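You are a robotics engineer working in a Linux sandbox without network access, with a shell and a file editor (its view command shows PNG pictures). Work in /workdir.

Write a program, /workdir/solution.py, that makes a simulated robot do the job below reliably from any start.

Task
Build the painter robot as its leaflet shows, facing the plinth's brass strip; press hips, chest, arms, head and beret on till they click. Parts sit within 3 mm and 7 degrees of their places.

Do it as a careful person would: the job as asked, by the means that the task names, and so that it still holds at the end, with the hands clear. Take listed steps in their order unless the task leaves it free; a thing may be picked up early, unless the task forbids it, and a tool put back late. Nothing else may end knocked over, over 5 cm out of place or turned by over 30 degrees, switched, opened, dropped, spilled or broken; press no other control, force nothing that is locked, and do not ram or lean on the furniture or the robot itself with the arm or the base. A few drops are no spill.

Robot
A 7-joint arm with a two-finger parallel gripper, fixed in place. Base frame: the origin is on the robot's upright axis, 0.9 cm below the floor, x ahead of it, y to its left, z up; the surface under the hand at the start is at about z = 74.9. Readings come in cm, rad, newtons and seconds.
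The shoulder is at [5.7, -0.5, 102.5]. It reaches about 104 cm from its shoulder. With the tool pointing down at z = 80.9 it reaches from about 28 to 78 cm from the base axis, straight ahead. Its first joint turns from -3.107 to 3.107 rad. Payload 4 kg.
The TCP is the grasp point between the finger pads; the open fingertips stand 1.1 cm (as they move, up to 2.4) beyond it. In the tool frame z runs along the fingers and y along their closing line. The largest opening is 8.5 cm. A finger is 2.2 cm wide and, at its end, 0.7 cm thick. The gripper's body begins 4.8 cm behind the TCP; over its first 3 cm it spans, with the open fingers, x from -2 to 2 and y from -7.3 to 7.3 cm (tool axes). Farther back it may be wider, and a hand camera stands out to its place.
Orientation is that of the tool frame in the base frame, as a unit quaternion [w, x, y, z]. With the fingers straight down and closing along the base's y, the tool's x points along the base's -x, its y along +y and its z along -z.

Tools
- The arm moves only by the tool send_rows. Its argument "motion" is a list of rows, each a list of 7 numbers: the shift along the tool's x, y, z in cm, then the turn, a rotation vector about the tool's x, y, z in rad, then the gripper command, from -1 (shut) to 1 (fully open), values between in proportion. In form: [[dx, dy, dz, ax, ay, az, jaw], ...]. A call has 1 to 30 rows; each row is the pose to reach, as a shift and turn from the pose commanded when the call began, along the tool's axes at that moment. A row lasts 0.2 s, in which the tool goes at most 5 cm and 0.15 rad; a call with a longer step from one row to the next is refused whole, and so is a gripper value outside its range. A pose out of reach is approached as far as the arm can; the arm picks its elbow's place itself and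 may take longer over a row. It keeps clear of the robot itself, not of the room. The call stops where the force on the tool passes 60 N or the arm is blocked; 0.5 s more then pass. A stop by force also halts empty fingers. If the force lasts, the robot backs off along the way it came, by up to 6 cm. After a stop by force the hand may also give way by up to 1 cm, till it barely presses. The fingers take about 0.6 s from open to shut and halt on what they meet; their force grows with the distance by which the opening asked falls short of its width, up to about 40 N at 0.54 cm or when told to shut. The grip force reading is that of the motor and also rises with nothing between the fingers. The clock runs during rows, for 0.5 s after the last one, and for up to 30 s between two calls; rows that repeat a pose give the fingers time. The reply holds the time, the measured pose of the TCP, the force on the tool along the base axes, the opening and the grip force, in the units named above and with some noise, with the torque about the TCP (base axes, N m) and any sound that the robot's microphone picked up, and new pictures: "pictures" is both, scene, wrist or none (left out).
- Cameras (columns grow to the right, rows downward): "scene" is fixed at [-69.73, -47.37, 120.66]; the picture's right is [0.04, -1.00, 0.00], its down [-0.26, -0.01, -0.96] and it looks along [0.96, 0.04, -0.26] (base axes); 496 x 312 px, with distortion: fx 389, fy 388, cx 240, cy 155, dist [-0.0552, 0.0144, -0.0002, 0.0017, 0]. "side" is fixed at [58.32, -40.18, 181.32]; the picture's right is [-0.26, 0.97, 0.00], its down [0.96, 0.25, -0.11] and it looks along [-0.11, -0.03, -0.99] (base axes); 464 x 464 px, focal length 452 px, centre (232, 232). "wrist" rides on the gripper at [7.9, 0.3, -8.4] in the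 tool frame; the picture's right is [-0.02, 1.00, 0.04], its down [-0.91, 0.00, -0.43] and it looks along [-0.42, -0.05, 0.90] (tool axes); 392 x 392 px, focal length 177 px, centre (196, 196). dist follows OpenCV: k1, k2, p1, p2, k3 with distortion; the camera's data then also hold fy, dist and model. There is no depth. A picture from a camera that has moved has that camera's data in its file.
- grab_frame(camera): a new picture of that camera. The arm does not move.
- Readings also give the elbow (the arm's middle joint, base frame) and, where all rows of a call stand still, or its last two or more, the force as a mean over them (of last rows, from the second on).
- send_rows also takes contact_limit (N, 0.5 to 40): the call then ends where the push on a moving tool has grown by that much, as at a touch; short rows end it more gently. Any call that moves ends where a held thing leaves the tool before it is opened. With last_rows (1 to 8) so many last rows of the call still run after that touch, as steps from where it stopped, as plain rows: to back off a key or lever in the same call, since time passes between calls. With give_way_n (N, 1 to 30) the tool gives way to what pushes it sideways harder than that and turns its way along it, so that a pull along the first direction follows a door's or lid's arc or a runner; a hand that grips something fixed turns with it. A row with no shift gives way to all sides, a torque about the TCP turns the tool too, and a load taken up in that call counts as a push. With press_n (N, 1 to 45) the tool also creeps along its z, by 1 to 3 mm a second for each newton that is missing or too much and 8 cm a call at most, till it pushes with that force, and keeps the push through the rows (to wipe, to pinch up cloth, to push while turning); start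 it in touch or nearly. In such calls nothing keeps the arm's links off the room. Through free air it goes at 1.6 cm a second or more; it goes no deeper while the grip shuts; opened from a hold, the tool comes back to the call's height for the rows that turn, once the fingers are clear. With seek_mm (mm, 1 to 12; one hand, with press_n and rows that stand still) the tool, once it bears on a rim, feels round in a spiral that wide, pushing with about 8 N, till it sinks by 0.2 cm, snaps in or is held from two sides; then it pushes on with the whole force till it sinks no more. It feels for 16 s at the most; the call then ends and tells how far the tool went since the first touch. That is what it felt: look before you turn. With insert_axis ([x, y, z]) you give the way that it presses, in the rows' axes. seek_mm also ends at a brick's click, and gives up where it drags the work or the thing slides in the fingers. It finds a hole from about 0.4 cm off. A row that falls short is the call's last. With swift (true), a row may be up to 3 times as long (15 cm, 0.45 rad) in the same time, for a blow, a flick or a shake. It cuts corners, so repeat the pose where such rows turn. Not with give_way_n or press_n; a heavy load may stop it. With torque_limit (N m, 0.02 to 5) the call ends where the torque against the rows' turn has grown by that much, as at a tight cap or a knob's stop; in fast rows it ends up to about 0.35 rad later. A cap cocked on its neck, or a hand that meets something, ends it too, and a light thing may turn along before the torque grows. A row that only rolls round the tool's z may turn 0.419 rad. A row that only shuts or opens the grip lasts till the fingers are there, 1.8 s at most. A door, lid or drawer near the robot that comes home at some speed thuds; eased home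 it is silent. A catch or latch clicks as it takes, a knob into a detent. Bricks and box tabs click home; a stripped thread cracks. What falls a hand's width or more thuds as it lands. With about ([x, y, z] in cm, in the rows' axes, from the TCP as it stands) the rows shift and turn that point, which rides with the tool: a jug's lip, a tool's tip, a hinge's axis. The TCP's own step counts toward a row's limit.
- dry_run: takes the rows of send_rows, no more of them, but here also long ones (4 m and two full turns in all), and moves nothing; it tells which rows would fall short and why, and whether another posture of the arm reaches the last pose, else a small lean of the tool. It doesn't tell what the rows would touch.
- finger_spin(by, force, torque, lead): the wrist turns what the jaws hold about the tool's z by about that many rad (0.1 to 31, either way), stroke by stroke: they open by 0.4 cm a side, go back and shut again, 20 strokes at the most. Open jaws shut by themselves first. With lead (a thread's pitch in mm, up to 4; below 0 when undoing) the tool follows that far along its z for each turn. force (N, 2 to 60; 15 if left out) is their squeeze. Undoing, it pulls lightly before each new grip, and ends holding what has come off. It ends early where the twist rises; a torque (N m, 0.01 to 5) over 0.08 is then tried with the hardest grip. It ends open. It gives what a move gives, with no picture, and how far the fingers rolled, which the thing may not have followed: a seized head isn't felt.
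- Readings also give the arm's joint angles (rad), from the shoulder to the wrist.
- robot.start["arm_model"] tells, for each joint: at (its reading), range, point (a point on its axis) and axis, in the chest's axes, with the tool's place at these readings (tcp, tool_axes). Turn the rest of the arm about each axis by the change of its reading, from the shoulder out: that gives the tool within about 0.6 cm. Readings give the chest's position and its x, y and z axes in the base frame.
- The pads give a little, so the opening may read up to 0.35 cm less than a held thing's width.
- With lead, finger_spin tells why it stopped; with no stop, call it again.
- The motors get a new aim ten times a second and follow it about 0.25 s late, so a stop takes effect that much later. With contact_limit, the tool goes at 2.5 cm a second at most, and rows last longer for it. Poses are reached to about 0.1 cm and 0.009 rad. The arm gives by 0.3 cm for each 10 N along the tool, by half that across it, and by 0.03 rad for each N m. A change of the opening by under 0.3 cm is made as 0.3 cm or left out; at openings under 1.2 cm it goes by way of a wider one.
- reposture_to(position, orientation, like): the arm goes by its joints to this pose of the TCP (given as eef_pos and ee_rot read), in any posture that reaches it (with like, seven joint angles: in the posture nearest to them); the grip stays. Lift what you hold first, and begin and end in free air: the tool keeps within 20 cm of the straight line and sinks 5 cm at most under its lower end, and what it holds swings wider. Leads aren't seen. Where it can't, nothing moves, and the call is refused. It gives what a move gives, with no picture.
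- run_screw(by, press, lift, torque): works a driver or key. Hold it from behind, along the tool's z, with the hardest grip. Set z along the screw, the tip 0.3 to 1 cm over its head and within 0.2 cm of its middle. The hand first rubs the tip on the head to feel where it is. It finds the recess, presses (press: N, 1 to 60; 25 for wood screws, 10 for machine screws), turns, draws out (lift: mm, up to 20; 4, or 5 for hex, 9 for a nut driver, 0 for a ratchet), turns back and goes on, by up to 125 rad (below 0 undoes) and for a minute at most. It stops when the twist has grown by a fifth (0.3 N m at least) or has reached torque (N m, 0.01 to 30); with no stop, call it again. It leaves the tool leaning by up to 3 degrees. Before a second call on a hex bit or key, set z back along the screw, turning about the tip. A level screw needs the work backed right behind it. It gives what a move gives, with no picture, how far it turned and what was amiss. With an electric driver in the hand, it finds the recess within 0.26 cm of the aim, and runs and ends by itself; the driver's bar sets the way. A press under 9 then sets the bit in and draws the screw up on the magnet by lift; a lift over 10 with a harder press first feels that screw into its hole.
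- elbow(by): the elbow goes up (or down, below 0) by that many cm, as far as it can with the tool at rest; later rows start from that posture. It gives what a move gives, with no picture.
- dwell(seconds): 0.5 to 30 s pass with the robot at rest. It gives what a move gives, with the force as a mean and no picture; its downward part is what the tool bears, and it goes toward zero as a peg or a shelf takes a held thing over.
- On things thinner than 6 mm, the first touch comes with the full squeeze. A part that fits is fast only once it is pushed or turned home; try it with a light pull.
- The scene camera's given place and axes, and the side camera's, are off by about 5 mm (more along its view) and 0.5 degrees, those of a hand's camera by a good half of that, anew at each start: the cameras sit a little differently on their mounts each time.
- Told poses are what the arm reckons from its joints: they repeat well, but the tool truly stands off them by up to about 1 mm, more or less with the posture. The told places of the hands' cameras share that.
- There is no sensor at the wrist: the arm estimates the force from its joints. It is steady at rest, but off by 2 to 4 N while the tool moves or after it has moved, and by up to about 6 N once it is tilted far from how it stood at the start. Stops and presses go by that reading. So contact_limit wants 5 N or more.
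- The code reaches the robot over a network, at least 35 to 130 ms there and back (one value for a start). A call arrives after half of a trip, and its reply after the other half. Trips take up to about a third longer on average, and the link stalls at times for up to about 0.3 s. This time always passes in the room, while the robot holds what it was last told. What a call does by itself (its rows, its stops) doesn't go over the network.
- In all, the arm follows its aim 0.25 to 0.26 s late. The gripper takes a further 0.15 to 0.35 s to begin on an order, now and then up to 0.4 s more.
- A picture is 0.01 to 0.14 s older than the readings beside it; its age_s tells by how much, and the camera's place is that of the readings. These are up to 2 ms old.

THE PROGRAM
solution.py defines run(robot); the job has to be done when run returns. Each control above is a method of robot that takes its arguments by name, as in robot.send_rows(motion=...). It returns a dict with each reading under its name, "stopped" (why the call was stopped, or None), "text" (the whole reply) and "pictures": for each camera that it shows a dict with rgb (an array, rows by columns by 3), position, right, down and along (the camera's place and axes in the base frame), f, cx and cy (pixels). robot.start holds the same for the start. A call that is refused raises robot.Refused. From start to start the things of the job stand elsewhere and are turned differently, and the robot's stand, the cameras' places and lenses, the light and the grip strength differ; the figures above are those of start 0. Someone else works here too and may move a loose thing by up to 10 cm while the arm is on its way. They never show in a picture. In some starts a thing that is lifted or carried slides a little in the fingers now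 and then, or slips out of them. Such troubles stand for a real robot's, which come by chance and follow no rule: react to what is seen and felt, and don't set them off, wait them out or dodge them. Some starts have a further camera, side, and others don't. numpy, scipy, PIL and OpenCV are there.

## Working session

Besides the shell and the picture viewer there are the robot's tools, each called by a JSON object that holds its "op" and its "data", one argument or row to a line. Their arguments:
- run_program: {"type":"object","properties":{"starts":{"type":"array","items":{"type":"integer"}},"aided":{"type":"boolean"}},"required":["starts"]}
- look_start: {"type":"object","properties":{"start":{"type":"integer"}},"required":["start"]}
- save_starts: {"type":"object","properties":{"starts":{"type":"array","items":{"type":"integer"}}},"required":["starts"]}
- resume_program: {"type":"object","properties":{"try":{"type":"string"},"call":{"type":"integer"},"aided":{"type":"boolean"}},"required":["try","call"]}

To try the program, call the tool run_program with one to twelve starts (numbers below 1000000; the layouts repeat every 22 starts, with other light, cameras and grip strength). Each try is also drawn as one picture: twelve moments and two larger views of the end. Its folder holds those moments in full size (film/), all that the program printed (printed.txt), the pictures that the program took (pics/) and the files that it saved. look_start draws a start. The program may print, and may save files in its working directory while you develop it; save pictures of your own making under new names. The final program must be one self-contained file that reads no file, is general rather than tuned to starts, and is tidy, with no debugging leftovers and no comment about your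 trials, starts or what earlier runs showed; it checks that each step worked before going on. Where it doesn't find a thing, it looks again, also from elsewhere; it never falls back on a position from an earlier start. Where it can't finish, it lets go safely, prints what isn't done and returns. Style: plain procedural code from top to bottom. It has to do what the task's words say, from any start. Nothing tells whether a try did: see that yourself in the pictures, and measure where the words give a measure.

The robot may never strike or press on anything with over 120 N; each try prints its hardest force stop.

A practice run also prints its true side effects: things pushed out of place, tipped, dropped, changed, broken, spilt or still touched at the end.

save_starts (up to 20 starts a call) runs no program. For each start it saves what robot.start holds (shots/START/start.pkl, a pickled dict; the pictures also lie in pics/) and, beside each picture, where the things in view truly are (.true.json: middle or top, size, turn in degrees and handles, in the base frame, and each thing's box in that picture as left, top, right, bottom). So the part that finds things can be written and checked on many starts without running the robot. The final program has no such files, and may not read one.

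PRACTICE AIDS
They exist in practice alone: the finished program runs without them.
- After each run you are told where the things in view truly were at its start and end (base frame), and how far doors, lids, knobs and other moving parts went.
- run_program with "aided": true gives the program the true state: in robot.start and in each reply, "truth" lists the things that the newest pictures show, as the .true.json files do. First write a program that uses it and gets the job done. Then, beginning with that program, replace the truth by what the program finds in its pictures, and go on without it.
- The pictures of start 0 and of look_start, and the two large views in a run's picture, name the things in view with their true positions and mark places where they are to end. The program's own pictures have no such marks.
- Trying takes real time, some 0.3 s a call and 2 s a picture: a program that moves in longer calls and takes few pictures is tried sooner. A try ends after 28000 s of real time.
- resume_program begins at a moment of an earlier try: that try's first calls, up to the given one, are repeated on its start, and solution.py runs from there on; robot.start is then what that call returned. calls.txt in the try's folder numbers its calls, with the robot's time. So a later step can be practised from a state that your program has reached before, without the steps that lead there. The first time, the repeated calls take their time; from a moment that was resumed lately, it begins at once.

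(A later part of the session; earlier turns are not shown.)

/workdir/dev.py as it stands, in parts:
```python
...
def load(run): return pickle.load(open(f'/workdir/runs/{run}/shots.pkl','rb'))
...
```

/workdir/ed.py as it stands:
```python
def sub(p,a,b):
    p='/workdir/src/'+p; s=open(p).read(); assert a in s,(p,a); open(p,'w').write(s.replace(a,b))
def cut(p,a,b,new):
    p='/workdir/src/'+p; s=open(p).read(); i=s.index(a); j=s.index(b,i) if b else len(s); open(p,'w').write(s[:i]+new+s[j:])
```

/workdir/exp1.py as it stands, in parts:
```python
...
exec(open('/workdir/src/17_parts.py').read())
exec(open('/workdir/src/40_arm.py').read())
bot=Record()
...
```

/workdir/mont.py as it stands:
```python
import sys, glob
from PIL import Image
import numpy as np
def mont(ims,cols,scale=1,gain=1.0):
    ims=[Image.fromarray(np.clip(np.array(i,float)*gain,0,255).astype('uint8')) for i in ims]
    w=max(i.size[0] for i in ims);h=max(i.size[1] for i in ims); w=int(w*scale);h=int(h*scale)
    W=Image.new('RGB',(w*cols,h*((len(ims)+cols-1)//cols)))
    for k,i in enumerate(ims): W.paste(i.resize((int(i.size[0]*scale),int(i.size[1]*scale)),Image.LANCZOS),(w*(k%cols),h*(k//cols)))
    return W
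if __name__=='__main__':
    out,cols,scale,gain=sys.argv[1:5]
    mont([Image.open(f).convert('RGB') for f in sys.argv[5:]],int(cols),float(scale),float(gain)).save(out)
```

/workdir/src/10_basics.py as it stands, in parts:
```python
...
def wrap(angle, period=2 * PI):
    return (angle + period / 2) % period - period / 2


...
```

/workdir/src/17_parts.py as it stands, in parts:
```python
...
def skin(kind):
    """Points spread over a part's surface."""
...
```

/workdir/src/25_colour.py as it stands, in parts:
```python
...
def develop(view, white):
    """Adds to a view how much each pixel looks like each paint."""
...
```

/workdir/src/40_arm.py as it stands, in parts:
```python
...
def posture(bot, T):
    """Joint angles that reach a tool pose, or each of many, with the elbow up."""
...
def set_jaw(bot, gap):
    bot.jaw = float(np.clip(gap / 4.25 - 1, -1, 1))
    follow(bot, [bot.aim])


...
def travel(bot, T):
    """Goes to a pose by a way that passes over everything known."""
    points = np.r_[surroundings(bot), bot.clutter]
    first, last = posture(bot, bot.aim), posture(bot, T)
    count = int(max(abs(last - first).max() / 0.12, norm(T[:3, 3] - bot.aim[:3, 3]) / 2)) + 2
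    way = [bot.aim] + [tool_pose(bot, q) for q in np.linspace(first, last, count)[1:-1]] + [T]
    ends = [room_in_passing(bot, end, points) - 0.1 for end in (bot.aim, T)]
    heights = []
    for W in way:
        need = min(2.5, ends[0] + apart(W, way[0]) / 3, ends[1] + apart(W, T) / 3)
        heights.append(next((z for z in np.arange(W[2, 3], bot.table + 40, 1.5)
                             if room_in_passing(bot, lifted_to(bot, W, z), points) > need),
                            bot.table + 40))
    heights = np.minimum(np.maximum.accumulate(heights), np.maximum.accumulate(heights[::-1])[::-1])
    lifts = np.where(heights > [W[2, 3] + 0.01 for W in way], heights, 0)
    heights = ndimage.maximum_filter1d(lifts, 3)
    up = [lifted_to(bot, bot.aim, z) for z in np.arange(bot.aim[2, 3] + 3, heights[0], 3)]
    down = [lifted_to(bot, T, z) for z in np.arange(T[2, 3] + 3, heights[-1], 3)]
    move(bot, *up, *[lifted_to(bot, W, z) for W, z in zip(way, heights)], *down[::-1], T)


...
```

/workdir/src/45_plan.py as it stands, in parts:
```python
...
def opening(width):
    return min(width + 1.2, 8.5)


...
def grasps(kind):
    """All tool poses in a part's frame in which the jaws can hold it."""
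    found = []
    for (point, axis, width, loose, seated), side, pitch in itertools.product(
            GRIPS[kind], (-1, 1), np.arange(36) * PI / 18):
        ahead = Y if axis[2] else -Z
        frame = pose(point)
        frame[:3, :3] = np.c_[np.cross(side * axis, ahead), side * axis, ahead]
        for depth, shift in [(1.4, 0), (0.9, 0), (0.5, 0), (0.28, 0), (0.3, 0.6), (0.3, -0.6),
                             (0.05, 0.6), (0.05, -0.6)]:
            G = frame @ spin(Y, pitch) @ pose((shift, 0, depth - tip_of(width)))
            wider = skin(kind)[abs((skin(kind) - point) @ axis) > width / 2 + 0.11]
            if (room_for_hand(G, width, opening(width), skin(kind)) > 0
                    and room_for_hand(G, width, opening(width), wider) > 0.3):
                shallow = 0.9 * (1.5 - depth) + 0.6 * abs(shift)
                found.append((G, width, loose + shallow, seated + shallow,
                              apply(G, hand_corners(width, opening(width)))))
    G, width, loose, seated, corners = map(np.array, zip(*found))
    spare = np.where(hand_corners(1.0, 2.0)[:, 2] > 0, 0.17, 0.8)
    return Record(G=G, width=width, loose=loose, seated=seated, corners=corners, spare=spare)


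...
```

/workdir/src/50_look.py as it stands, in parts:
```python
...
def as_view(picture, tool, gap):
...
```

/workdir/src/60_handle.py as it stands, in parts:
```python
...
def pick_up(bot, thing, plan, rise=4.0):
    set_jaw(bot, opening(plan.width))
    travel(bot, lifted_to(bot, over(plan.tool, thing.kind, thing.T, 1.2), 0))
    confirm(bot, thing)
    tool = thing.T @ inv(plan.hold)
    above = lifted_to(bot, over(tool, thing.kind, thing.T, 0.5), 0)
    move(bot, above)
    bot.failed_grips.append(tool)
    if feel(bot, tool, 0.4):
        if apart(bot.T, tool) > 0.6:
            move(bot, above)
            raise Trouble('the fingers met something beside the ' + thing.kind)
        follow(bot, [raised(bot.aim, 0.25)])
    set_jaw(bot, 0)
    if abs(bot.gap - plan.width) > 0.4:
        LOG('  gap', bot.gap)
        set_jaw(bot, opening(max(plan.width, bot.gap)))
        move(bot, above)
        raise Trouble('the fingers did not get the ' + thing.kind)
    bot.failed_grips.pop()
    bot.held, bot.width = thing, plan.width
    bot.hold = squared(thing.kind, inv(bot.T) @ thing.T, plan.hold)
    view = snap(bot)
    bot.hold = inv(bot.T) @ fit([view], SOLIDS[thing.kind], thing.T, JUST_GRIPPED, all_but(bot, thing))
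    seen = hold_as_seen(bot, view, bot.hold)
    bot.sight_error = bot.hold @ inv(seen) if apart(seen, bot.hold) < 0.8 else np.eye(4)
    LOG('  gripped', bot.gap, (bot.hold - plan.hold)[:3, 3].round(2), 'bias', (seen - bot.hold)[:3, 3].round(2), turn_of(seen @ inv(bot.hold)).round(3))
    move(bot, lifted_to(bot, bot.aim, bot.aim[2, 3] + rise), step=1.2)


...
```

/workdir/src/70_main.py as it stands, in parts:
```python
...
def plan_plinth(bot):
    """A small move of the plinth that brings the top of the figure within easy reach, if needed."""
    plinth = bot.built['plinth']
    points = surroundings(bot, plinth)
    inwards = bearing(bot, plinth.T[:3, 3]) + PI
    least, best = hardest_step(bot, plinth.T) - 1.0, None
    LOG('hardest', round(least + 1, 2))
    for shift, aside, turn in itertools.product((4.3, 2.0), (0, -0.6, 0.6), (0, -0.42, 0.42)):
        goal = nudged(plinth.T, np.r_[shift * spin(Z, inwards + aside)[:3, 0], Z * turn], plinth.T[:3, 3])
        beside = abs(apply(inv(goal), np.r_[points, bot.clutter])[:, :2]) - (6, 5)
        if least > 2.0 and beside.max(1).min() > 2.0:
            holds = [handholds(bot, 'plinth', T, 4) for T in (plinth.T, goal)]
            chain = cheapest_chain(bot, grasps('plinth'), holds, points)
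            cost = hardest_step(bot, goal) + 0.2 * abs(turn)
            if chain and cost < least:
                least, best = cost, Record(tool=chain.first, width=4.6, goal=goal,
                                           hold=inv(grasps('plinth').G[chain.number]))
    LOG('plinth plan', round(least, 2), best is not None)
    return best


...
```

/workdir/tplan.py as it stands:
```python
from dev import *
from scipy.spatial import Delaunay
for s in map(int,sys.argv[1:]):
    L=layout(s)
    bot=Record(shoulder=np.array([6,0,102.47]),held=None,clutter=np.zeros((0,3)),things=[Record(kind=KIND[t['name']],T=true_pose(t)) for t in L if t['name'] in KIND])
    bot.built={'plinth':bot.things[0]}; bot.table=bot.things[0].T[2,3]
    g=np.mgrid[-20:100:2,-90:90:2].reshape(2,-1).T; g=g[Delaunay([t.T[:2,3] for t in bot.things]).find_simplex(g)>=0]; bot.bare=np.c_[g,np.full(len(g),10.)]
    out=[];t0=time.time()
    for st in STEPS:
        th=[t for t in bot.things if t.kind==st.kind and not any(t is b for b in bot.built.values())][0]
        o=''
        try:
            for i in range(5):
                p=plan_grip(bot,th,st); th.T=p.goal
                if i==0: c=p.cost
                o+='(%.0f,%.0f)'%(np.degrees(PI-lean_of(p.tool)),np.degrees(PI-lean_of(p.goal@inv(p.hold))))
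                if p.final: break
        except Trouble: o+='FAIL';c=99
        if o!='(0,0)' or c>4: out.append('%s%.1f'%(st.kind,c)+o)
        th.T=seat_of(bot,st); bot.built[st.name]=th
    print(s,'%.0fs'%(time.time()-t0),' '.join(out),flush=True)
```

```bash
cd /workdir && sed -i 's/held=None,clutter/held=None,failed_grips=[],clutter/; s/^    out=\[\];t0=time.time()/    out=[];t0=time.time(); p=plan_plinth(bot)\n    if p: bot.things[0].T=p.goal/' tplan.py && (OMP_NUM_THREADS=1 python tplan.py 0 1 2 3 4 5 6 7 8 9 10 > /tmp/a.txt 2>&1 & OMP_NUM_THREADS=1 python tplan.py 11 12 13 14 15 16 17 18 19 20 21 > /tmp/b.txt 2>&1; wait; cat /tmp/a.txt /tmp/b.txt | sed 's/plinth plan//; s/hardest//' | paste - - -)
```

```text
 20.0	 19.0 False	0 8s boot9.6(20,20)(0,0) hips13.5(0,0)(40,50) chest16.8(10,10)(50,40)(0,0) fist99.0FAIL palm11.8(0,0)(20,20)
 20.0	 19.0 False	1 11s hips14.4(0,0)(40,50)(0,0) chest16.0(0,0)(50,40)(0,0) fist99.0FAIL palm10.9(0,0)(20,20)
 20.0	 19.0 False	2 11s hips11.0(40,50)(0,0) chest10.2(50,40)(0,0) fist99.0FAIL palm10.8(0,0)(20,20)
 20.0	 19.0 False	3 9s hips11.4(40,50)(0,0) chest15.2(0,0)(50,40)(0,0) fist99.0FAIL palm7.4(20,20) beret4.3(0,0)
 20.0	 19.0 False	4 7s boot5.0(10,10) hips14.1(0,0)(50,40) chest9.8(40,50)(0,0) fist99.0FAIL palm7.0(20,20)
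 20.0	 19.0 False	5 5s boot4.8(10,10) hips11.1(40,50)(0,0) chest15.5(0,0)(50,40)(0,0) fist99.0FAIL palm7.1(20,20) collar5.3(10,10)
 20.0	 19.0 False	6 5s boot6.8(0,0)(0,0) boot8.3(10,10)(0,0) leg1.3(10,10) leg2.1(10,10) hips13.4(0,0)(50,40) chest15.7(0,0)(50,40)(0,0) fist99.0FAIL palm6.9(20,20) head2.1(10,10)
 20.0	 19.0 False	7 13s hips10.4(40,50) chest10.2(50,40)(0,0) fist99.0FAIL palm6.5(20,20) pot3.9(10,10)
 20.0	 19.0 False	8 5s boot4.5(10,10) hips11.6(40,50)(0,0) chest15.5(0,0)(50,40)(0,0) fist99.0FAIL palm6.3(20,20)
 20.0	 19.0 False	9 4s hips9.8(50,40) chest16.4(0,0)(50,40)(0,0) fist99.0FAIL palm6.6(20,20)
 20.0	 19.0 False	10 13s boot3.6(10,10) hips13.5(0,0)(50,40) chest17.5(20,20)(50,40)(0,0) fist99.0FAIL palm6.7(20,20) collar6.6(20,20) pot3.5(10,10) brush2.4(10,10)
 20.0	 19.0 False	11 16s boot3.8(10,10) boot9.9(10,10)(10,10) leg1.3(10,10) leg1.9(10,10) hips12.7(40,50)(10,10) ring4.1(10,10) chest10.4(50,40)(10,10) fist99.0FAIL palm99.0FAIL collar6.6(20,20) head3.8(20,20) beret6.2(20,20) pot7.0(30,30) brush1.9(10,10)
 20.0	 19.0 False	12 5s boot6.6(20,20) hips15.1(10,10)(40,50)(0,0) chest16.3(0,0)(40,50)(0,0) fist99.0FAIL palm99.0FAIL head1.6(10,10) beret6.1(20,20) pot3.2(10,10)
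 20.0	 19.0 False	13 14s hips9.2(50,40) chest15.1(0,0)(50,40)(0,0) fist99.0FAIL palm6.5(20,20) brush1.4(10,10)
 20.0	 19.0 False	14 15s boot6.4(0,0)(0,0) hips9.5(50,40) chest15.4(0,0)(50,40)(0,0) fist99.0FAIL palm11.1(0,0)(20,20)
 20.0	 19.0 False	15 9s boot3.8(10,10) leg4.7(30,30) hips11.3(40,50)(0,0) chest15.1(0,0)(50,40)(0,0) fist99.0FAIL palm7.8(20,20)
 20.0	 19.0 False	16 10s boot4.7(10,10) boot4.4(10,10) leg1.5(10,10) hips9.2(50,40) chest16.5(0,0)(50,40) fist99.0FAIL palm12.1(0,0)(20,20) collar6.2(10,10) head2.2(10,10) beret5.6(10,10) pot6.7(20,20) brush2.1(10,10)
 20.0	 19.0 False	17 14s boot4.6(0,0) hips13.2(10,10)(50,40) chest9.7(40,50)(0,0) fist99.0FAIL palm7.3(20,20) collar4.7(0,0)
 20.0	 19.0 False	18 6s hips12.8(10,10)(50,40) chest9.8(40,50)(0,0) fist99.0FAIL palm10.6(0,0)(20,20) collar6.7(10,10)
 20.0	 19.0 False	19 11s hips11.8(40,50)(0,0) chest16.0(0,0)(50,40)(0,0) fist99.0FAIL palm99.0FAIL collar8.5(20,20) head3.2(20,20) beret5.3(10,10) pot6.3(20,20) brush1.4(10,10)
 20.0	 19.0 False	20 4s boot4.1(0,0) chest15.7(0,0)(50,40)(0,0) fist99.0FAIL palm6.4(20,20)
 20.0	 19.0 False	21 7s leg2.6(20,20) hips14.4(0,0)(40,50)(0,0) chest19.5(30,30)(40,50)(0,0) fist99.0FAIL palm19.1(0,0)(50,50) collar5.8(0,0) beret6.9(20,20) brush1.4(10,10)
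```

{"op": "run_program", "data": {
  "starts": [3,22],
  "aided": true
}}

```text
start 3: the program ran to its end; ended at 911 s after 428 calls; force stops 0; side effects: none; picture: runs/018_start3/film.png
truly, at the start (base frame, cm): maquette plinth middle [54.0, 19.8, 79.8], turned -21.0 degrees; robot boot middle [58.3, 7.8, 75.7], turned -129.0 degrees; robot leg middle [40.3, 27.8, 76.8], turned -46.0 degrees; robot boot middle [68.6, 13.0, 75.7], turned 79.0 degrees; robot leg middle [46.0, 2.6, 76.8], turned 17.0 degrees; ribbed waist ring middle [19.9, 38.7, 75.3], turned 69.0 degrees; robot collar middle [55.8, 1.4, 75.0], turned -137.0 degrees; tiny paint pot middle [40.8, 47.8, 75.7], turned 60.0 degrees; tiny paintbrush middle [32.9, 28.9, 78.7], turned -111.0 degrees; robot hip block middle [49.0, 50.0, 76.3], turned -11.0 degrees; robot chest middle [60.2, 30.5, 76.6], turned 129.0 degrees; robot arm with a fist middle [41.5, 8.9, 75.5], turned -13.0 degrees; robot arm with a flat hand middle [63.7, -2.0, 75.5], turned 109.0 degrees; robot head middle [69.8, 23.3, 76.9], turned 110.0 degrees; robot beret middle [78.0, 5.7, 75.6], turned 44.0 degrees
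truly, at the end (base frame, cm): maquette plinth middle [54.0, 19.9, 79.8], turned -20.0 degrees; robot boot middle [55.6, 18.6, 77.9], turned -20.0 degrees; robot leg middle [55.9, 19.4, 81.4], turned 17.0 degrees; robot boot middle [52.0, 19.9, 77.9], turned -21.0 degrees; robot leg middle [52.4, 20.8, 81.4], turned -84.0 degrees; ribbed waist ring middle [54.1, 20.1, 87.0], turned -41.0 degrees; robot collar middle [55.8, 1.4, 75.0], turned -137.0 degrees; tiny paint pot middle [40.8, 47.8, 75.7], turned 60.0 degrees; tiny paintbrush middle [32.9, 28.9, 78.7], turned -111.0 degrees; robot hip block middle [54.1, 20.1, 86.4], turned -20.0 degrees; robot chest middle [54.1, 20.1, 91.5], turned -20.0 degrees; robot arm with a fist middle [41.5, 8.9, 75.5], turned -13.0 degrees; robot arm with a flat hand middle [63.7, -2.0, 75.5], turned 109.0 degrees; robot head middle [69.8, 23.3, 76.9], turned 110.0 degrees; robot beret middle [78.0, 5.7, 75.6], turned 44.0 degrees; brush stand middle [32.9, 28.9, 75.5], turned 131.0 degrees
hips: the hips slipped from the fingers
arm with the fist: no grip on the arm with the fist leads to its place
arm with the fist: no grip on the arm with the fist leads to its place
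arm with the fist: no grip on the arm with the fist leads to its place
arm with the fist: no grip on the arm with the fist leads to its place
arm with the fist: no grip on the arm with the fist leads to its place
arm with the fist: no grip on the arm with the fist leads to its place
arm with the fist: no grip on the arm with the fist leads to its place
arm with the fist: no grip on the arm with the fist leads to its place
arm with the fist: no grip on the arm with the fist leads to its place
arm with the fist: no grip on the arm with the fist leads to its place
arm with the fist: no grip on the arm with the fist leads to its place
arm with the fist: no grip on the arm with the fist leads to its place
Stopped: the arm with the fist would not go on.
Not done: ['arm with the fist', 'arm with the flat hand', 'collar', 'head', 'beret', 'paint pot', 'brush']

start 22: the program ran to its end; ended at 483 s after 263 calls; force stops 0; side effects: none; picture: runs/018_start22/film.png
truly, at the start (base frame, cm): maquette plinth middle [49.5, -40.8, 79.6], turned -29.0 degrees; robot boot middle [63.1, -40.4, 75.5], turned -100.0 degrees; robot leg middle [25.1, -40.6, 76.6], turned 122.0 degrees; robot boot middle [43.6, -69.6, 75.5], turned -78.0 degrees; robot leg middle [32.1, -58.9, 76.6], turned -128.0 degrees; ribbed waist ring middle [40.8, -35.2, 75.1], turned -178.0 degrees; robot collar middle [27.6, -46.1, 74.8], turned 83.0 degrees; tiny paint pot middle [58.3, -14.4, 75.5], turned -105.0 degrees; tiny paintbrush middle [58.5, -22.2, 78.5], turned 137.0 degrees; robot hip block middle [57.8, -33.9, 76.1], turned 36.0 degrees; robot chest middle [76.8, -30.2, 76.4], turned -121.0 degrees; robot arm with a fist middle [52.3, -26.7, 75.3], turned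 107.0 degrees; robot arm with a flat hand middle [24.6, -50.6, 75.3], turned 33.0 degrees; robot head middle [71.6, -11.3, 76.7], turned 129.0 degrees; robot beret middle [34.6, -48.2, 75.4], turned 10.0 degrees; brush stand middle [58.5, -22.2, 75.3], turned 49.0 degrees
truly, at the end (base frame, cm): maquette plinth middle [49.5, -40.8, 79.6], turned -29.0 degrees; robot boot middle [47.6, -40.5, 77.7], turned -27.0 degrees; robot leg middle [47.9, -39.7, 81.2], turned 5.0 degrees; robot boot middle [50.9, -42.4, 77.7], turned -29.0 degrees; robot leg middle [30.2, -60.8, 75.5], turned 4.0 degrees; ribbed waist ring middle [40.8, -35.2, 75.1], turned -178.0 degrees; robot collar middle [27.6, -46.1, 74.8], turned 83.0 degrees; tiny paint pot middle [58.3, -14.4, 75.5], turned -105.0 degrees; tiny paintbrush middle [58.5, -22.2, 78.5], turned 137.0 degrees; robot hip block middle [57.8, -33.9, 76.1], turned 36.0 degrees; robot chest middle [76.8, -30.2, 76.4], turned -121.0 degrees; robot arm with a fist middle [52.3, -26.7, 75.3], turned 107.0 degrees; robot arm with a flat hand middle [24.6, -50.6, 75.3], turned 33.0 degrees; robot head middle [71.6, -11.3, 76.7], turned 129.0 degrees; robot beret middle [34.6, -48.2, 75.4], turned 10.0 degrees
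left leg: the arm did not reach a pose
the arm did not reach a pose
the arm did not reach a pose
the arm did not reach a pose
left leg: the arm did not reach a pose
the arm did not reach a pose
the arm did not reach a pose
the arm did not reach a pose
left leg: the arm did not reach a pose
the arm did not reach a pose
the arm did not reach a pose
the arm did not reach a pose
left leg: the arm did not reach a pose
the arm did not reach a pose
the arm did not reach a pose
the arm did not reach a pose
left leg: the arm did not reach a pose
the arm did not reach a pose
the arm did not reach a pose
the arm did not reach a pose
left leg: the arm did not reach a pose
the arm did not reach a pose
the arm did not reach a pose
the arm did not reach a pose
left leg: the arm did not reach a pose
the arm did not reach a pose
the arm did not reach a pose
the arm did not reach a pose
left leg: the arm did not reach a pose
the arm did not reach a pose
the arm did not reach a pose
the arm did not reach a pose
left leg: the arm did not reach a pose
the arm did not reach a pose
the arm did not reach a pose
the arm did not reach a pose
left leg: the arm did not reach a pose
the arm did not reach a pose
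the arm did not reach a pose
the arm did not reach a pose
left leg: the arm did not reach a pose
the arm did not reach a pose
the arm did not reach a pose
the arm did not reach a pose
left leg: the arm did not reach a pose
the arm did not reach a pose
the arm did not reach a pose
the arm did not reach a pose
Stopped: the left leg would not go on.
Not done: ['left leg', 'hips', 'waist ring', 'chest', 'arm with the fist', 'arm with the flat hand', 'collar', 'head', 'beret', 'paint pot', 'brush']
```

```bash
cd /workdir && cat > lg.py <<'E'
import sys,re
o=''
for l in open('/workdir/runs/%s/log.txt'%sys.argv[1]):
    if len(sys.argv)>2 and not re.search(sys.argv[2],l): continue
    l=re.sub(r' +',' ',l.strip()).replace('[ ','[').replace(' ]',']')
    l=re.sub(r'(?<![\d.])0\.(\d)',r'.\1',l); l=re.sub(r'-?(?<![\d.])0\.(?!\d)','0',l)
    if not re.match('==|held|inspect|TROUB|found|confirm',l): l=re.sub(r' #-?\d+$','',l)
    o+=('\n' if l.startswith('==') else ' | ')+l
print(o)
E
python lg.py 018_start3 | head -12 | cut -c1-1500; tail -1 runs/018_start3/log.txt; python lg.py 018_start22 | head -5 | cut -c1-1300
```

```text
 | calibrated [.07 -.19 -.34] [-.0005 .001 .0025] [54.1 20.05 74.5] .73 plinth q.69 E(.01 .02 -.08 y0 t0) | survey plinth q.69, boot q.86, hips q.83, collar q.82, boot q.82, leg q.80, leg q.78, head q.78, chest q.78, beret q.78, ring q.75, fist q.73, palm q.69, brush q.66, stand q.54 ['pot'] | touched [.05 -.18 -.34] [-.0004 .0016 .0021] [54.09 20.05 74.54] 74.57 plinth q.69 E(-.00 .02 -.05 y0 t0) [] | hardest 20.0 | plinth plan 19.0 False
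== right boot 180.6 #30 | found boot q.84 E(.05 -.00 .07 y1 t0) .97 .0 -.0 #33 | plan True 4.9 2.8 tilts .0 .0 | confirm [-.02 -.03 0] .98 .84 #34 | gripped 4.88 [-.04 -.02 .03] bias [-.01 0 .03] [-.001 .02 .002] | figure [.01 .02 0] .003 | carrier [0 0 0] plinth q.69 E(.01 .03 -.05 y1 t0) | held [-.01 -.01 .02] [0 .001 0] .75 boot q.84 E(-.02 .02 .00 y-0 t0) #36 | touch False .96 [.02 .08] [-.8 -.4 -1.4] | down False 1.47 [-1.1 -.7 -1.5] | figure [.01 .04 0] -.002 | inspect [.01 .04 .02] [-.006 .002 -.019] .97 boot q.80 E(.00 .03 .11 y0 t0) #38
== left boot 244.8 #38 | found boot q.84 E(-.07 -.03 .06 y-0 t0) .97 .0 -.01 #41 | plan True 4.9 3.4 tilts .0 .0 | confirm [0 -.03 0] .98 .82 #42 | gripped 4.92 [-.05 .01 -.03] bias [.02 0 0] [0 .022 .001] | figure [.03 -.05 0] .002 | carrier [.01 0 0] plinth q.69 E(.06 .02 -.05 y1 t0) | held [-.01 -.04 .06] [0 -.001 0] .72 boot q.84 E(-.03 -.01 -.07 y0 t0) #44 | touch False .83 [-.08 .02] [-2.2 1.9 .1] | down False 1.48 [-1.1 .5 -.8] | figure [-.05 .02 0] -.001 | inspect [.01 .03 0] [-.007 .002 -.006] .98 boot q.81 E(-.04 .06 .10 y-1 t0) #46
== right leg 298.3 #46 | found leg q.81 E(-.06 -.00 .07 y0 t0) .94 .0 -.0 #49 | plan True 2.45 .6 tilts .0 .0 | confirm [.01 .02 0] .89 .73 #50 | gripped 2.44 [.02 -.04 .06] bias [.08 -.01 -.18] [-.003 -.021 0] | figure [.03 -.03 0] .001 | carrier [-.01 .01 0] plinth q.69 E(.02 .02 -.05 y1 t0) | held [-.1 .02 .05] [-.002 -.004 0] .34 leg q.81 E(-.04 .05 .00 y0 t0) #52 | touch False .97 [.05 .03] [-1.1 0 .2] | down True -.08 [0 .5 -.3] | figure [.04 0 0] -.001 | inspect [.03 .01 -.03] [-.001 .005 .006] .75 leg q.58 E(.01 .01 .06 y0 t0) #54
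== left leg 353.8 #54 | found leg q.80 E(-.04 -.08 .07 y0 t0) .93 .0 -.0 #57 | plan True 2.45 .5 tilts .0 .0 | confirm [0 .02 0] .92 .75 #58 | gripped 2.44 [-.01 0 0] bias [-.02 0 .02] [0 -.001 0] | figure [-.01 -.03 0] .0 | carrier [-.01 0 0] plinth q.69 E(.04 -.00 -.05 y1 t0) | held [-.02 -.03 -.07] [-.001 -.011 0] .26 leg q.80 E(.01 -.00 .12 y0 t1) #60 | touch False .98 [.02 .01] [.7 -.1 -1.] | down True .07 [-.1 .1 -.2] | figure [0 .03 0] -.001 | inspect [-.02 -.02 -.02] [-.006 .003 .032] .9 leg q.77 E(-.01 -.00 .07 y0 t0) #62
== hips 410.2 #62 | found hips q.83 E(.01 -.04 .08 y0 t0) .95 1.57 1.82 #65 | plan False 1.0 11.4 tilts .7 .87 | confirm [0 -.04 0] .98 .88 #66 | gripped 1.0 [-.02 -.01 -.07] bias [.08 0 -.03] [0 .047 0] | TROUBLE the hips slipped from the fingers [46.6 48.4 16.5] #67
== hips 448.1 #67 | look far [47. 52. 75.] | found hips q.79 E(.02 .01 .09 y1 t0) .95 .0 .02 #73 | plan True 1.0 2.5 tilts .0 .0 | confirm [.02 .03 0] .97 .91 #74 | gripped 1.0 [.02 -.01 0] bias [0 0 .01] [0 .006 0] | figure [-.02 0 0] .003 | carrier [.01 -.01 0] plinth q.69 E(.02 .02 -.05 y1 t0) | held [-.03 -.01 .02] [-.001 -.009 .001] .7 hips q.79 E(-.00 -.01 .03 y0 t1) #76 | touch False .96 [.03 .01] [-2.2 .4 -1.7] | down True .11 [-1. .2 .6] | heard: snap | press [0 .04 -.12] [-6.3 -3.3 21.7] True | figure [.02 .01 0] -.002 | inspect [-.02 .01 0] [0 -.001 -.002] .96 hips q.82 E(.01 -.03 -.01 y-1 t0) #78
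== waist ring 513.6 #78 | found ring q.90 E(.00 .01 .08 y0 t0) .95 .0 .01 #81 | plan True 3.35 3.0 tilts .0 .0 | confirm [-.01 .01 0] 1.0 .86 #82 | gripped 3.4 [-.08 -.02 0] bias [.1 -.01 -.1] [0 .018 0] | figure [-.02 -.01 0] .002 | carrier [-.04 .02 0] hips q.79 E(-.05 -.03 -.01 y-0 t0) | held [-.07 0 .03] [.001 -.013 0] .85 ring q.90 E(-.11 .00 -.06 y0 t1) #84 | touch False .96 [.04 .07] [-.7 .3 -.2] | down True .01 [-1.8 .8 .5] | figure [.04 .01 0] -.001 | inspect [.03 .04 .03] [-.002 .002 0] .9 ring q.79 E(-.06 .02 .02 y0 t0) #86
== chest 563.2 #86 | found chest q.83 E(-.06 -.02 .06 y0 t0) .97 1.57 2.1 #89 | plan False 5.2 15.7 tilts .0 .0 | confirm [.01 .06 0] .96 .78 #90 | gripped 5.2 [-.01 -.03 0] bias [-.01 0 -.01] [-.002 .003 0] | held [.08 -.01 0] [-.002 .004 .001] .72 chest q.83 E(.00 -.05 -.01 y0 t0) #92
== chest 608.7 #92 | found chest q.82 E(-.03 -.02 .06 y0 t0) .96 1.57 2.1 #95 | plan False 1.0 10.0 tilts .87 .7 | confirm [-.01 .02 0] .97 .83 #96 | gripped 1.0 [.01 .05 -.01] bias [-.02 .01 .02] [-.002 -.006 0] | held [0 -.02 -.02] [-.001 .003 -.003] .81 chest q.82 E(.04 .00 .11 y-1 t0) #98
== chest 653.3 #98 | found chest q.78 E(.01 .00 .09 y0 t0) .96 .0 .02 #101 | plan True 4.2 .2 tilts .0 .0 | confirm [.02 -.03 0] .97 .83 #102 | gripped 4.2 [-.06 -.01 .03] bias [-.03 0 .03] [-.001 -.003 -.001] | figure [-.05 -.02 0] .006 | carrier [-.02 -.01 0] hips q.79 E(-.08 -.04 -.01 y0 t0) | held [-.03 -.01 -.06] [0 .003 .001] .67 chest q.78 E(-.05 -.05 .11 y-0 t0) #104 | touch False .9 [.05 0] [.3 .7 -1.3] | down True .12 [-.5 -.3 0] | heard: snap | press [.03 .05 -.14] [-5.4 -3.4 27.6] True | figure [.05 .06 0] -.01 | inspect [.05 -.03 -.08] [.001 -.001 .005] .96 chest q.73 E(-.00 -.03 -.01 y-0 t0) #106
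== arm with the fist 708.7 #106 | found fist q.81 E(-.06 -.04 .07 y-0 t0) .91 .0 .0 #109 | TROUBLE no grip on the arm with the fist leads to its place [35.7 12.7 8.8] #109
end real 633 cpu 53 calls 429 [[0.065, 0.004], [0.11, 0.007]] #142
 | calibrated [.2 -.08 -.11] [-.0003 -.0028 -.0005] [49.66 -40.62 74.27] .74 plinth q.76 E(.04 -.04 -.11 y-0 t0) | survey plinth q.76, ring q.84, hips q.84, collar q.84, fist q.84, boot q.83, beret q.82, palm q.81, boot q.81, leg q.81, chest q.80, leg q.78, brush q.62, head q.62, stand q.46, pot q.33 [] | touched [.19 -.03 -.13] [.0004 -.0027 -.0009] [49.65 -40.61 74.35] 74.39 plinth q.76 E(.03 -.03 -.04 y-0 t0) [] | hardest 20.0 | plinth plan 19.0 False
== right boot 142.4 #24 | found boot q.82 E(.01 -.03 .09 y-0 t0) .97 .0 -.0 #27 | plan True 4.9 3.0 tilts .0 .0 | confirm [.03 0 0] .98 .84 #28 | gripped 4.88 [-.05 .04 0] bias [-.01 0 .03] [-.001 .016 .002] | figure [-.03 .04 0] .002 | carrier [0 0 0] plinth q.76 E(-.00 .01 -.04 y-0 t0) | held [-.03 -.04 .02] [0 0 .001] .73 boot q.82 E(-.05 .08 .03 y-0 t0) #30 | touch False .93 [-.02 0] [1.1 -1.3 -.4] | down False 1.55 [1. -.7 .8] | figure [.01 -.04 0] -.002 | inspect [.01 -.01 .04] [-.009 .009 .033] .98 boot q.86 E(-.05 -.03 .14 y-0 t1) #32
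== left boot 202.3 #32 | found boot q.84 E(.00 -.02 .09 y-0 t0) .97 .0 -.0 #35 | plan False 4.9 11.0 tilts .35 .35 | confirm [.02 .04 0] .99 .84 #36 | gripped 4.93 [0 0 .05] bias [-.05 0 .06] [-.002 .003 .002] | held [0 -.01 -.05] [-.001 -.007 -.001] .72 boot q.84 E(.04 .05 .04 y-0 t0) #38
== left boot 237.2 #38 | found boot q.80 E(.01 -.04 .10 y-1 t0) .96 .0 .01 #41 | plan True 4.9 2.7 tilts .0 .0 | confirm [.01 0 0] .98 .84 #42 | gripped 4.88 [-.02 .02 .1] bias [-.03 0 .05] [-.001 .009 .003] | figure [.02 .02 0] .001 | carrier [0 0 0] plinth q.76 E(.02 -.01 -.04 y-0 t0) | held [-.04 0 .03] [.002 .002 -.001] .75 boot q.80 E(-.04 .05 -.04 y-0 t0) #44 | touch False .94 [-.01 -.05] [.7 .5 .5] | down False 1.5 [1.4 -.7 -.3] | figure [.01 -.01 0] -.001 | inspect [.06 .06 .1] [.005 -.002 -.007] .97 boot q.79 E(.00 .06 .20 y-1 t0) #46
== right leg 284.6 #46 | found leg q.85 E(-.02 -.02 .07 y0 t0) .96 .0 -.02 #49 | plan True 2.45 .4 tilts .0 .0 | confirm [.02 -.03 0] .93 .8 #50 | gripped 2.4 [-.03 -.01 -.03] bias [-.02 0 0] [0 -.009 0] | figure [-.03 .03 0] .001 | carrier [.01 0 0] plinth q.76 E(.00 .01 -.04 y-0 t0) | held [-.01 0 -.08] [.006 -.009 0] .37 leg q.85 E(.09 -.01 .13 y0 t0) #52 | touch False .97 [0 .01] [2.1 -.9 1.3] | down True .07 [.4 -1.3 1.5] | figure [.03 -.03 0] -.001 | inspect [-.04 0 -.03] [0 .005 .031] .85 leg q.67 E(.07 .04 .07 y0 t0) #54
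```

```bash
cd /workdir && python lg.py 018_start22 | sed -n 6,7p | cut -c1-2500; tail -1 runs/018_start22/log.txt; grep -c off runs/018_start3/log.txt;  grep off runs/018_start3/log.txt | head; sed -n 185,215p runs/018_start22/calls.txt | cut -c1-200
```

```text
== left leg 340.7 #54 | found leg q.81 E(-.01 .05 .08 y0 t0) .95 .0 -.02 #57 | plan True 2.45 .8 tilts .0 .0 | confirm [.01 0 0] .92 .76 #58 | gripped 2.44 [.02 0 -.01] bias [-.04 -.01 .04] [.003 -.005 0] | off [-7.32 23.05 7.86] [.004 -.004 -2.047] [-.684 1.328 1.52 .997 -1.339 1.658 -3.065] | TROUBLE the arm did not reach a pose [33.6 -58. 8.8] #59 | off [19.53 8.33 -4.94] [6.000e-03 -1.000e-03 -2.578e+00] [-.696 1.377 1.744 .962 -1.506 1.82 -3.067] | off [19.28 7.98 -5.91] [6.000e-03 -1.000e-03 -2.587e+00] [-.689 1.358 1.738 .965 -1.487 1.827 -3.06] | off [19.06 7.62 -6.78] [0 -.007 -2.59] [-.679 1.354 1.765 .972 -1.494 1.845 -3.06]
== left leg 380.7 #59 | heard: thud | off [1.12 -6.98 5.45] [.007 -.002 1.824] [-.677 1.353 1.763 .969 -1.492 1.845 -3.063] | TROUBLE the arm did not reach a pose [34. -57.2 13.7] #59 | off [18.88 7.19 -7.76] [-1.000e-03 -9.000e-03 -2.598e+00] [-.67 1.337 1.763 .97 -1.478 1.852 -3.056] | off [18.75 6.97 -8.73] [-1.000e-03 -1.900e-02 -2.595e+00] [-.67 1.346 1.822 .958 -1.513 1.895 -3.067] | off [18.5 6.74 -9.42] [-1.000e-03 -1.900e-02 -2.607e+00] [-.661 1.328 1.81 .963 -1.491 1.892 -3.054]
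end real 334 cpu 38 calls 264 [[0.111, 0.006], [31.42, 2.605]] #59
0
185 386.9 s send_rows
186 388.5 s send_rows
187 389.5 s send_rows
188 390.9 s send_rows
189 392.0 s send_rows
190 393.1 s send_rows
191 393.9 s send_rows
192 395.4 s send_rows
193 396.6 s send_rows
194 398.2 s send_rows
195 399.2 s send_rows
196 400.6 s send_rows
197 401.7 s send_rows
198 402.6 s send_rows
199 403.4 s send_rows
200 404.7 s send_rows
201 405.7 s send_rows
202 407.7 s send_rows
203 408.7 s send_rows
204 410.7 s send_rows
205 411.7 s send_rows
206 412.7 s send_rows
207 413.5 s send_rows
208 415.7 s send_rows
209 416.6 s send_rows
210 418.6 s send_rows
211 419.6 s send_rows
212 421.4 s send_rows
213 422.4 s send_rows
214 423.4 s send_rows
215 424.2 s send_rows
```

```bash
cd /workdir && cat >> dev.py <<'E'
def recs(run):
    out=[]
    with open('/workdir/runs/%s/views.pkl'%run,'rb') as f:
        while True:
            try: out.append(pickle.load(f))
            except EOFError: return out
def rec_view(r,eye=None):
    b=Record(**r['bot']); v=as_view(r['pic'],b.T,b.gap); v.T=v.told@(b.eye if eye is None else eye); return develop(v,b.white),b
np.set_printoptions(precision=2,suppress=True,linewidth=200)
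E
cat > v.py <<'E'
from dev import *
R=recs('018_start22')
for i,r in enumerate(R):
    b=Record(**r['bot'])
    if i>=44: print(i,r['call'],b.joints,posture(b,b.T))
E
OMP_NUM_THREADS=1 python v.py
```

```text
44 123 [-0.91  0.89 -0.35  1.02  0.29  1.28  0.09] [-0.76  0.86 -0.    1.03  0.    1.26  0.25]
45 130 [-0.81  0.67 -0.38  1.78  1.06  0.87  0.73] [-0.56  0.63 -0.    1.79  0.83  0.71  0.9 ]
46 132 [-0.73  1.04 -0.28  0.79  0.18  1.63 -0.22] [-0.64  1.02 -0.    0.8  -0.03  1.63 -0.11]
47 134 [-0.88  0.48  0.25  2.02 -0.18  0.67 -1.69] [-1.06  0.47 -0.    2.01 -0.    0.66 -1.87]
48 136 [-1.47  0.59 -0.26  1.81  0.21  0.77 -0.03] [-1.29  0.57 -0.    1.82  0.    0.76  0.15]
49 138 [-1.31  0.55 -0.43  1.95  0.34  0.72  0.14] [-0.99  0.5  -0.    1.96  0.    0.68  0.46]
50 141 [-1.31  0.62 -0.26  1.8   0.22  0.75 -0.14] [-1.13  0.6  -0.    1.81 -0.    0.73  0.06]
51 145 [-1.67  0.9  -0.88  1.81  0.89  0.88  1.9 ] [-1.13  0.68 -0.    1.84 -0.    0.62  2.67]
52 148 [-0.98  0.79 -0.46  1.19  0.35  1.23  0.02] [-0.75  0.74 -0.    1.2   0.    1.19  0.24]
53 158 [-0.62  0.86 -0.29  1.2   0.66  1.34  0.01] [-0.47  0.83 -0.    1.21  0.45  1.26  0.14]
54 160 [-1.23  0.88 -0.41  1.19 -0.14  1.21 -0.35] [-1.04  0.84 -0.    1.2  -0.46  1.27 -0.15]
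55 162 [-1.01  0.83  0.19  1.28 -0.17  1.05 -1.73] [-1.11  0.83 -0.    1.27 -0.01  1.04 -1.84]
56 164 [-1.36  0.97 -0.22  0.99  0.2   1.2   0.  ] [-1.26  0.95 -0.    1.    0.    1.18  0.11]
57 166 [-1.24  0.89 -0.37  1.2   0.32  1.1   0.29] [-1.06  0.86 -0.    1.21  0.    1.07  0.5 ]
58 169 [-1.11  0.99  0.1   0.96 -0.09  1.19 -1.31] [-1.15  0.99 -0.    0.96  0.    1.19 -1.36]
59 173 [-0.83  1.15  0.86  1.01 -0.81  1.28 -3.05] [-1.15  1.04 -0.    0.99 -0.    1.11  2.82]
```

```bash
cd /workdir && stat -c '%w %y %n' runs/018_start*/log.txt runs/018_start*/film.png; python - <<'E'
from ed import *
sub('60_handle.py',"""    set_jaw(bot, opening(plan.width))
    travel(bot, lifted_to""","""    thing.T = plan.tool @ plan.hold
    set_jaw(bot, opening(plan.width))
    travel(bot, lifted_to""")
sub('40_arm.py',"""    count = int(max(abs(last - first)""","""    first[6] = bot.joints[6] + wrap(first[6] - bot.joints[6])
    count = int(max(abs(last - first)""")
sub('45_plan.py',"""            wider = skin(kind)[abs((skin(kind) - point) @ axis) > width / 2 + 0.11]
""","")
sub('45_plan.py',"""        for depth, shift in [""","""        wider = skin(kind)[abs((skin(kind) - point) @ axis) > width / 2 + 0.65]
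        for depth, shift in [""")
E
(OMP_NUM_THREADS=1 python tplan.py 0 1 2 3 4 5 6 7 8 9 10 > /tmp/a.txt 2>&1 & OMP_NUM_THREADS=1 python tplan.py 11 12 13 14 15 16 17 18 19 20 21 > /tmp/b.txt 2>&1; wait; cat /tmp/a.txt /tmp/b.txt | sed 's/plinth plan//; s/hardest//' | paste - - - | sed -E 's/ (boot|leg|brush|ring|pot|beret|collar)[0-9.]+\([0-9]+,[0-9]+\) / /g')
```

```text
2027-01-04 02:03:55.868060073 +0000 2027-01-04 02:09:29.951135749 +0000 runs/018_start22/log.txt
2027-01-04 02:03:55.804060070 +0000 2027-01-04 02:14:28.780922669 +0000 runs/018_start3/log.txt
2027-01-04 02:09:45.704074828 +0000 1970-01-01 00:00:00.000000000 +0000 runs/018_start22/film.png
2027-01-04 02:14:51.644087732 +0000 1970-01-01 00:00:00.000000000 +0000 runs/018_start3/film.png
 20.0	 19.0 False	0 7s boot9.6(20,20)(0,0) hips13.5(0,0)(40,50) chest16.8(10,10)(50,40)(0,0)
 20.0	 19.0 False	1 10s hips14.4(0,0)(40,50)(0,0) chest16.0(0,0)(50,40)(0,0) palm4.6(0,0)
 20.0	 19.0 False	2 10s hips11.0(40,50)(0,0) chest10.2(50,40)(0,0) fist4.3(0,0) palm5.7(10,10)
 20.0	 19.0 False	3 9s hips11.4(40,50)(0,0) chest15.2(0,0)(50,40)(0,0) beret4.3(0,0)
 20.0	 19.0 False	4 7s hips14.1(0,0)(50,40) chest9.8(40,50)(0,0) palm4.6(0,0)
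 20.0	 19.0 False	5 5s hips11.1(40,50)(0,0) chest15.5(0,0)(50,40)(0,0) fist4.0(0,0) collar5.3(10,10)
 20.0	 19.0 False	6 4s boot6.8(0,0)(0,0) boot8.3(10,10)(0,0) leg2.1(10,10) hips13.4(0,0)(50,40) chest15.7(0,0)(50,40)(0,0) head2.1(10,10)
 20.0	 19.0 False	7 14s hips10.4(40,50) chest10.2(50,40)(0,0) fist10.3(20,20)(0,0) palm5.7(10,10) pot3.9(10,10)
 20.0	 19.0 False	8 5s hips11.6(40,50)(0,0) chest15.5(0,0)(50,40)(0,0)
 20.0	 19.0 False	9 4s hips9.8(50,40) chest16.4(0,0)(50,40)(0,0)
 20.0	 19.0 False	10 14s hips13.5(0,0)(50,40) chest17.5(20,20)(50,40)(0,0) fist4.4(0,0) palm4.8(10,10) pot3.5(10,10) brush2.4(10,10)
 20.0	 19.0 False	11 14s boot9.9(10,10)(10,10) leg1.9(10,10) hips12.7(40,50)(10,10) chest10.4(50,40)(10,10) fist4.1(0,0) palm99.0FAIL head3.8(20,20) pot7.0(30,30) brush1.9(10,10)
 20.0	 19.0 False	12 4s hips15.1(10,10)(40,50)(0,0) chest16.3(0,0)(40,50)(0,0) fist4.7(10,10) palm4.4(0,0) head1.6(10,10) pot3.2(10,10)
 20.0	 19.0 False	13 14s hips9.2(50,40) chest15.1(0,0)(50,40)(0,0) palm4.6(0,0) brush1.4(10,10)
 20.0	 19.0 False	14 15s boot6.4(0,0)(0,0) hips9.5(50,40) chest15.4(0,0)(50,40)(0,0)
 20.0	 19.0 False	15 9s leg4.7(30,30) hips11.3(40,50)(0,0) chest15.1(0,0)(50,40)(0,0)
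 20.0	 19.0 False	16 10s boot4.4(10,10) hips9.2(50,40) chest16.5(0,0)(50,40) palm12.0(0,0)(20,20) head2.2(10,10) pot6.7(20,20) brush2.1(10,10)
 20.0	 19.0 False	17 14s hips13.2(10,10)(50,40) chest9.7(40,50)(0,0) collar4.7(0,0)
 20.0	 19.0 False	18 6s hips12.8(10,10)(50,40) chest9.8(40,50)(0,0) collar6.7(10,10)
 20.0	 19.0 False	19 11s hips11.8(40,50)(0,0) chest16.0(0,0)(50,40)(0,0) head3.2(20,20) pot6.3(20,20) brush1.4(10,10)
 20.0	 19.0 False	20 4s chest15.7(0,0)(50,40)(0,0)
 20.0	 19.0 False	21 6s hips14.4(0,0)(40,50)(0,0) chest19.5(30,30)(40,50)(0,0) beret6.9(20,20) brush1.4(10,10)
```

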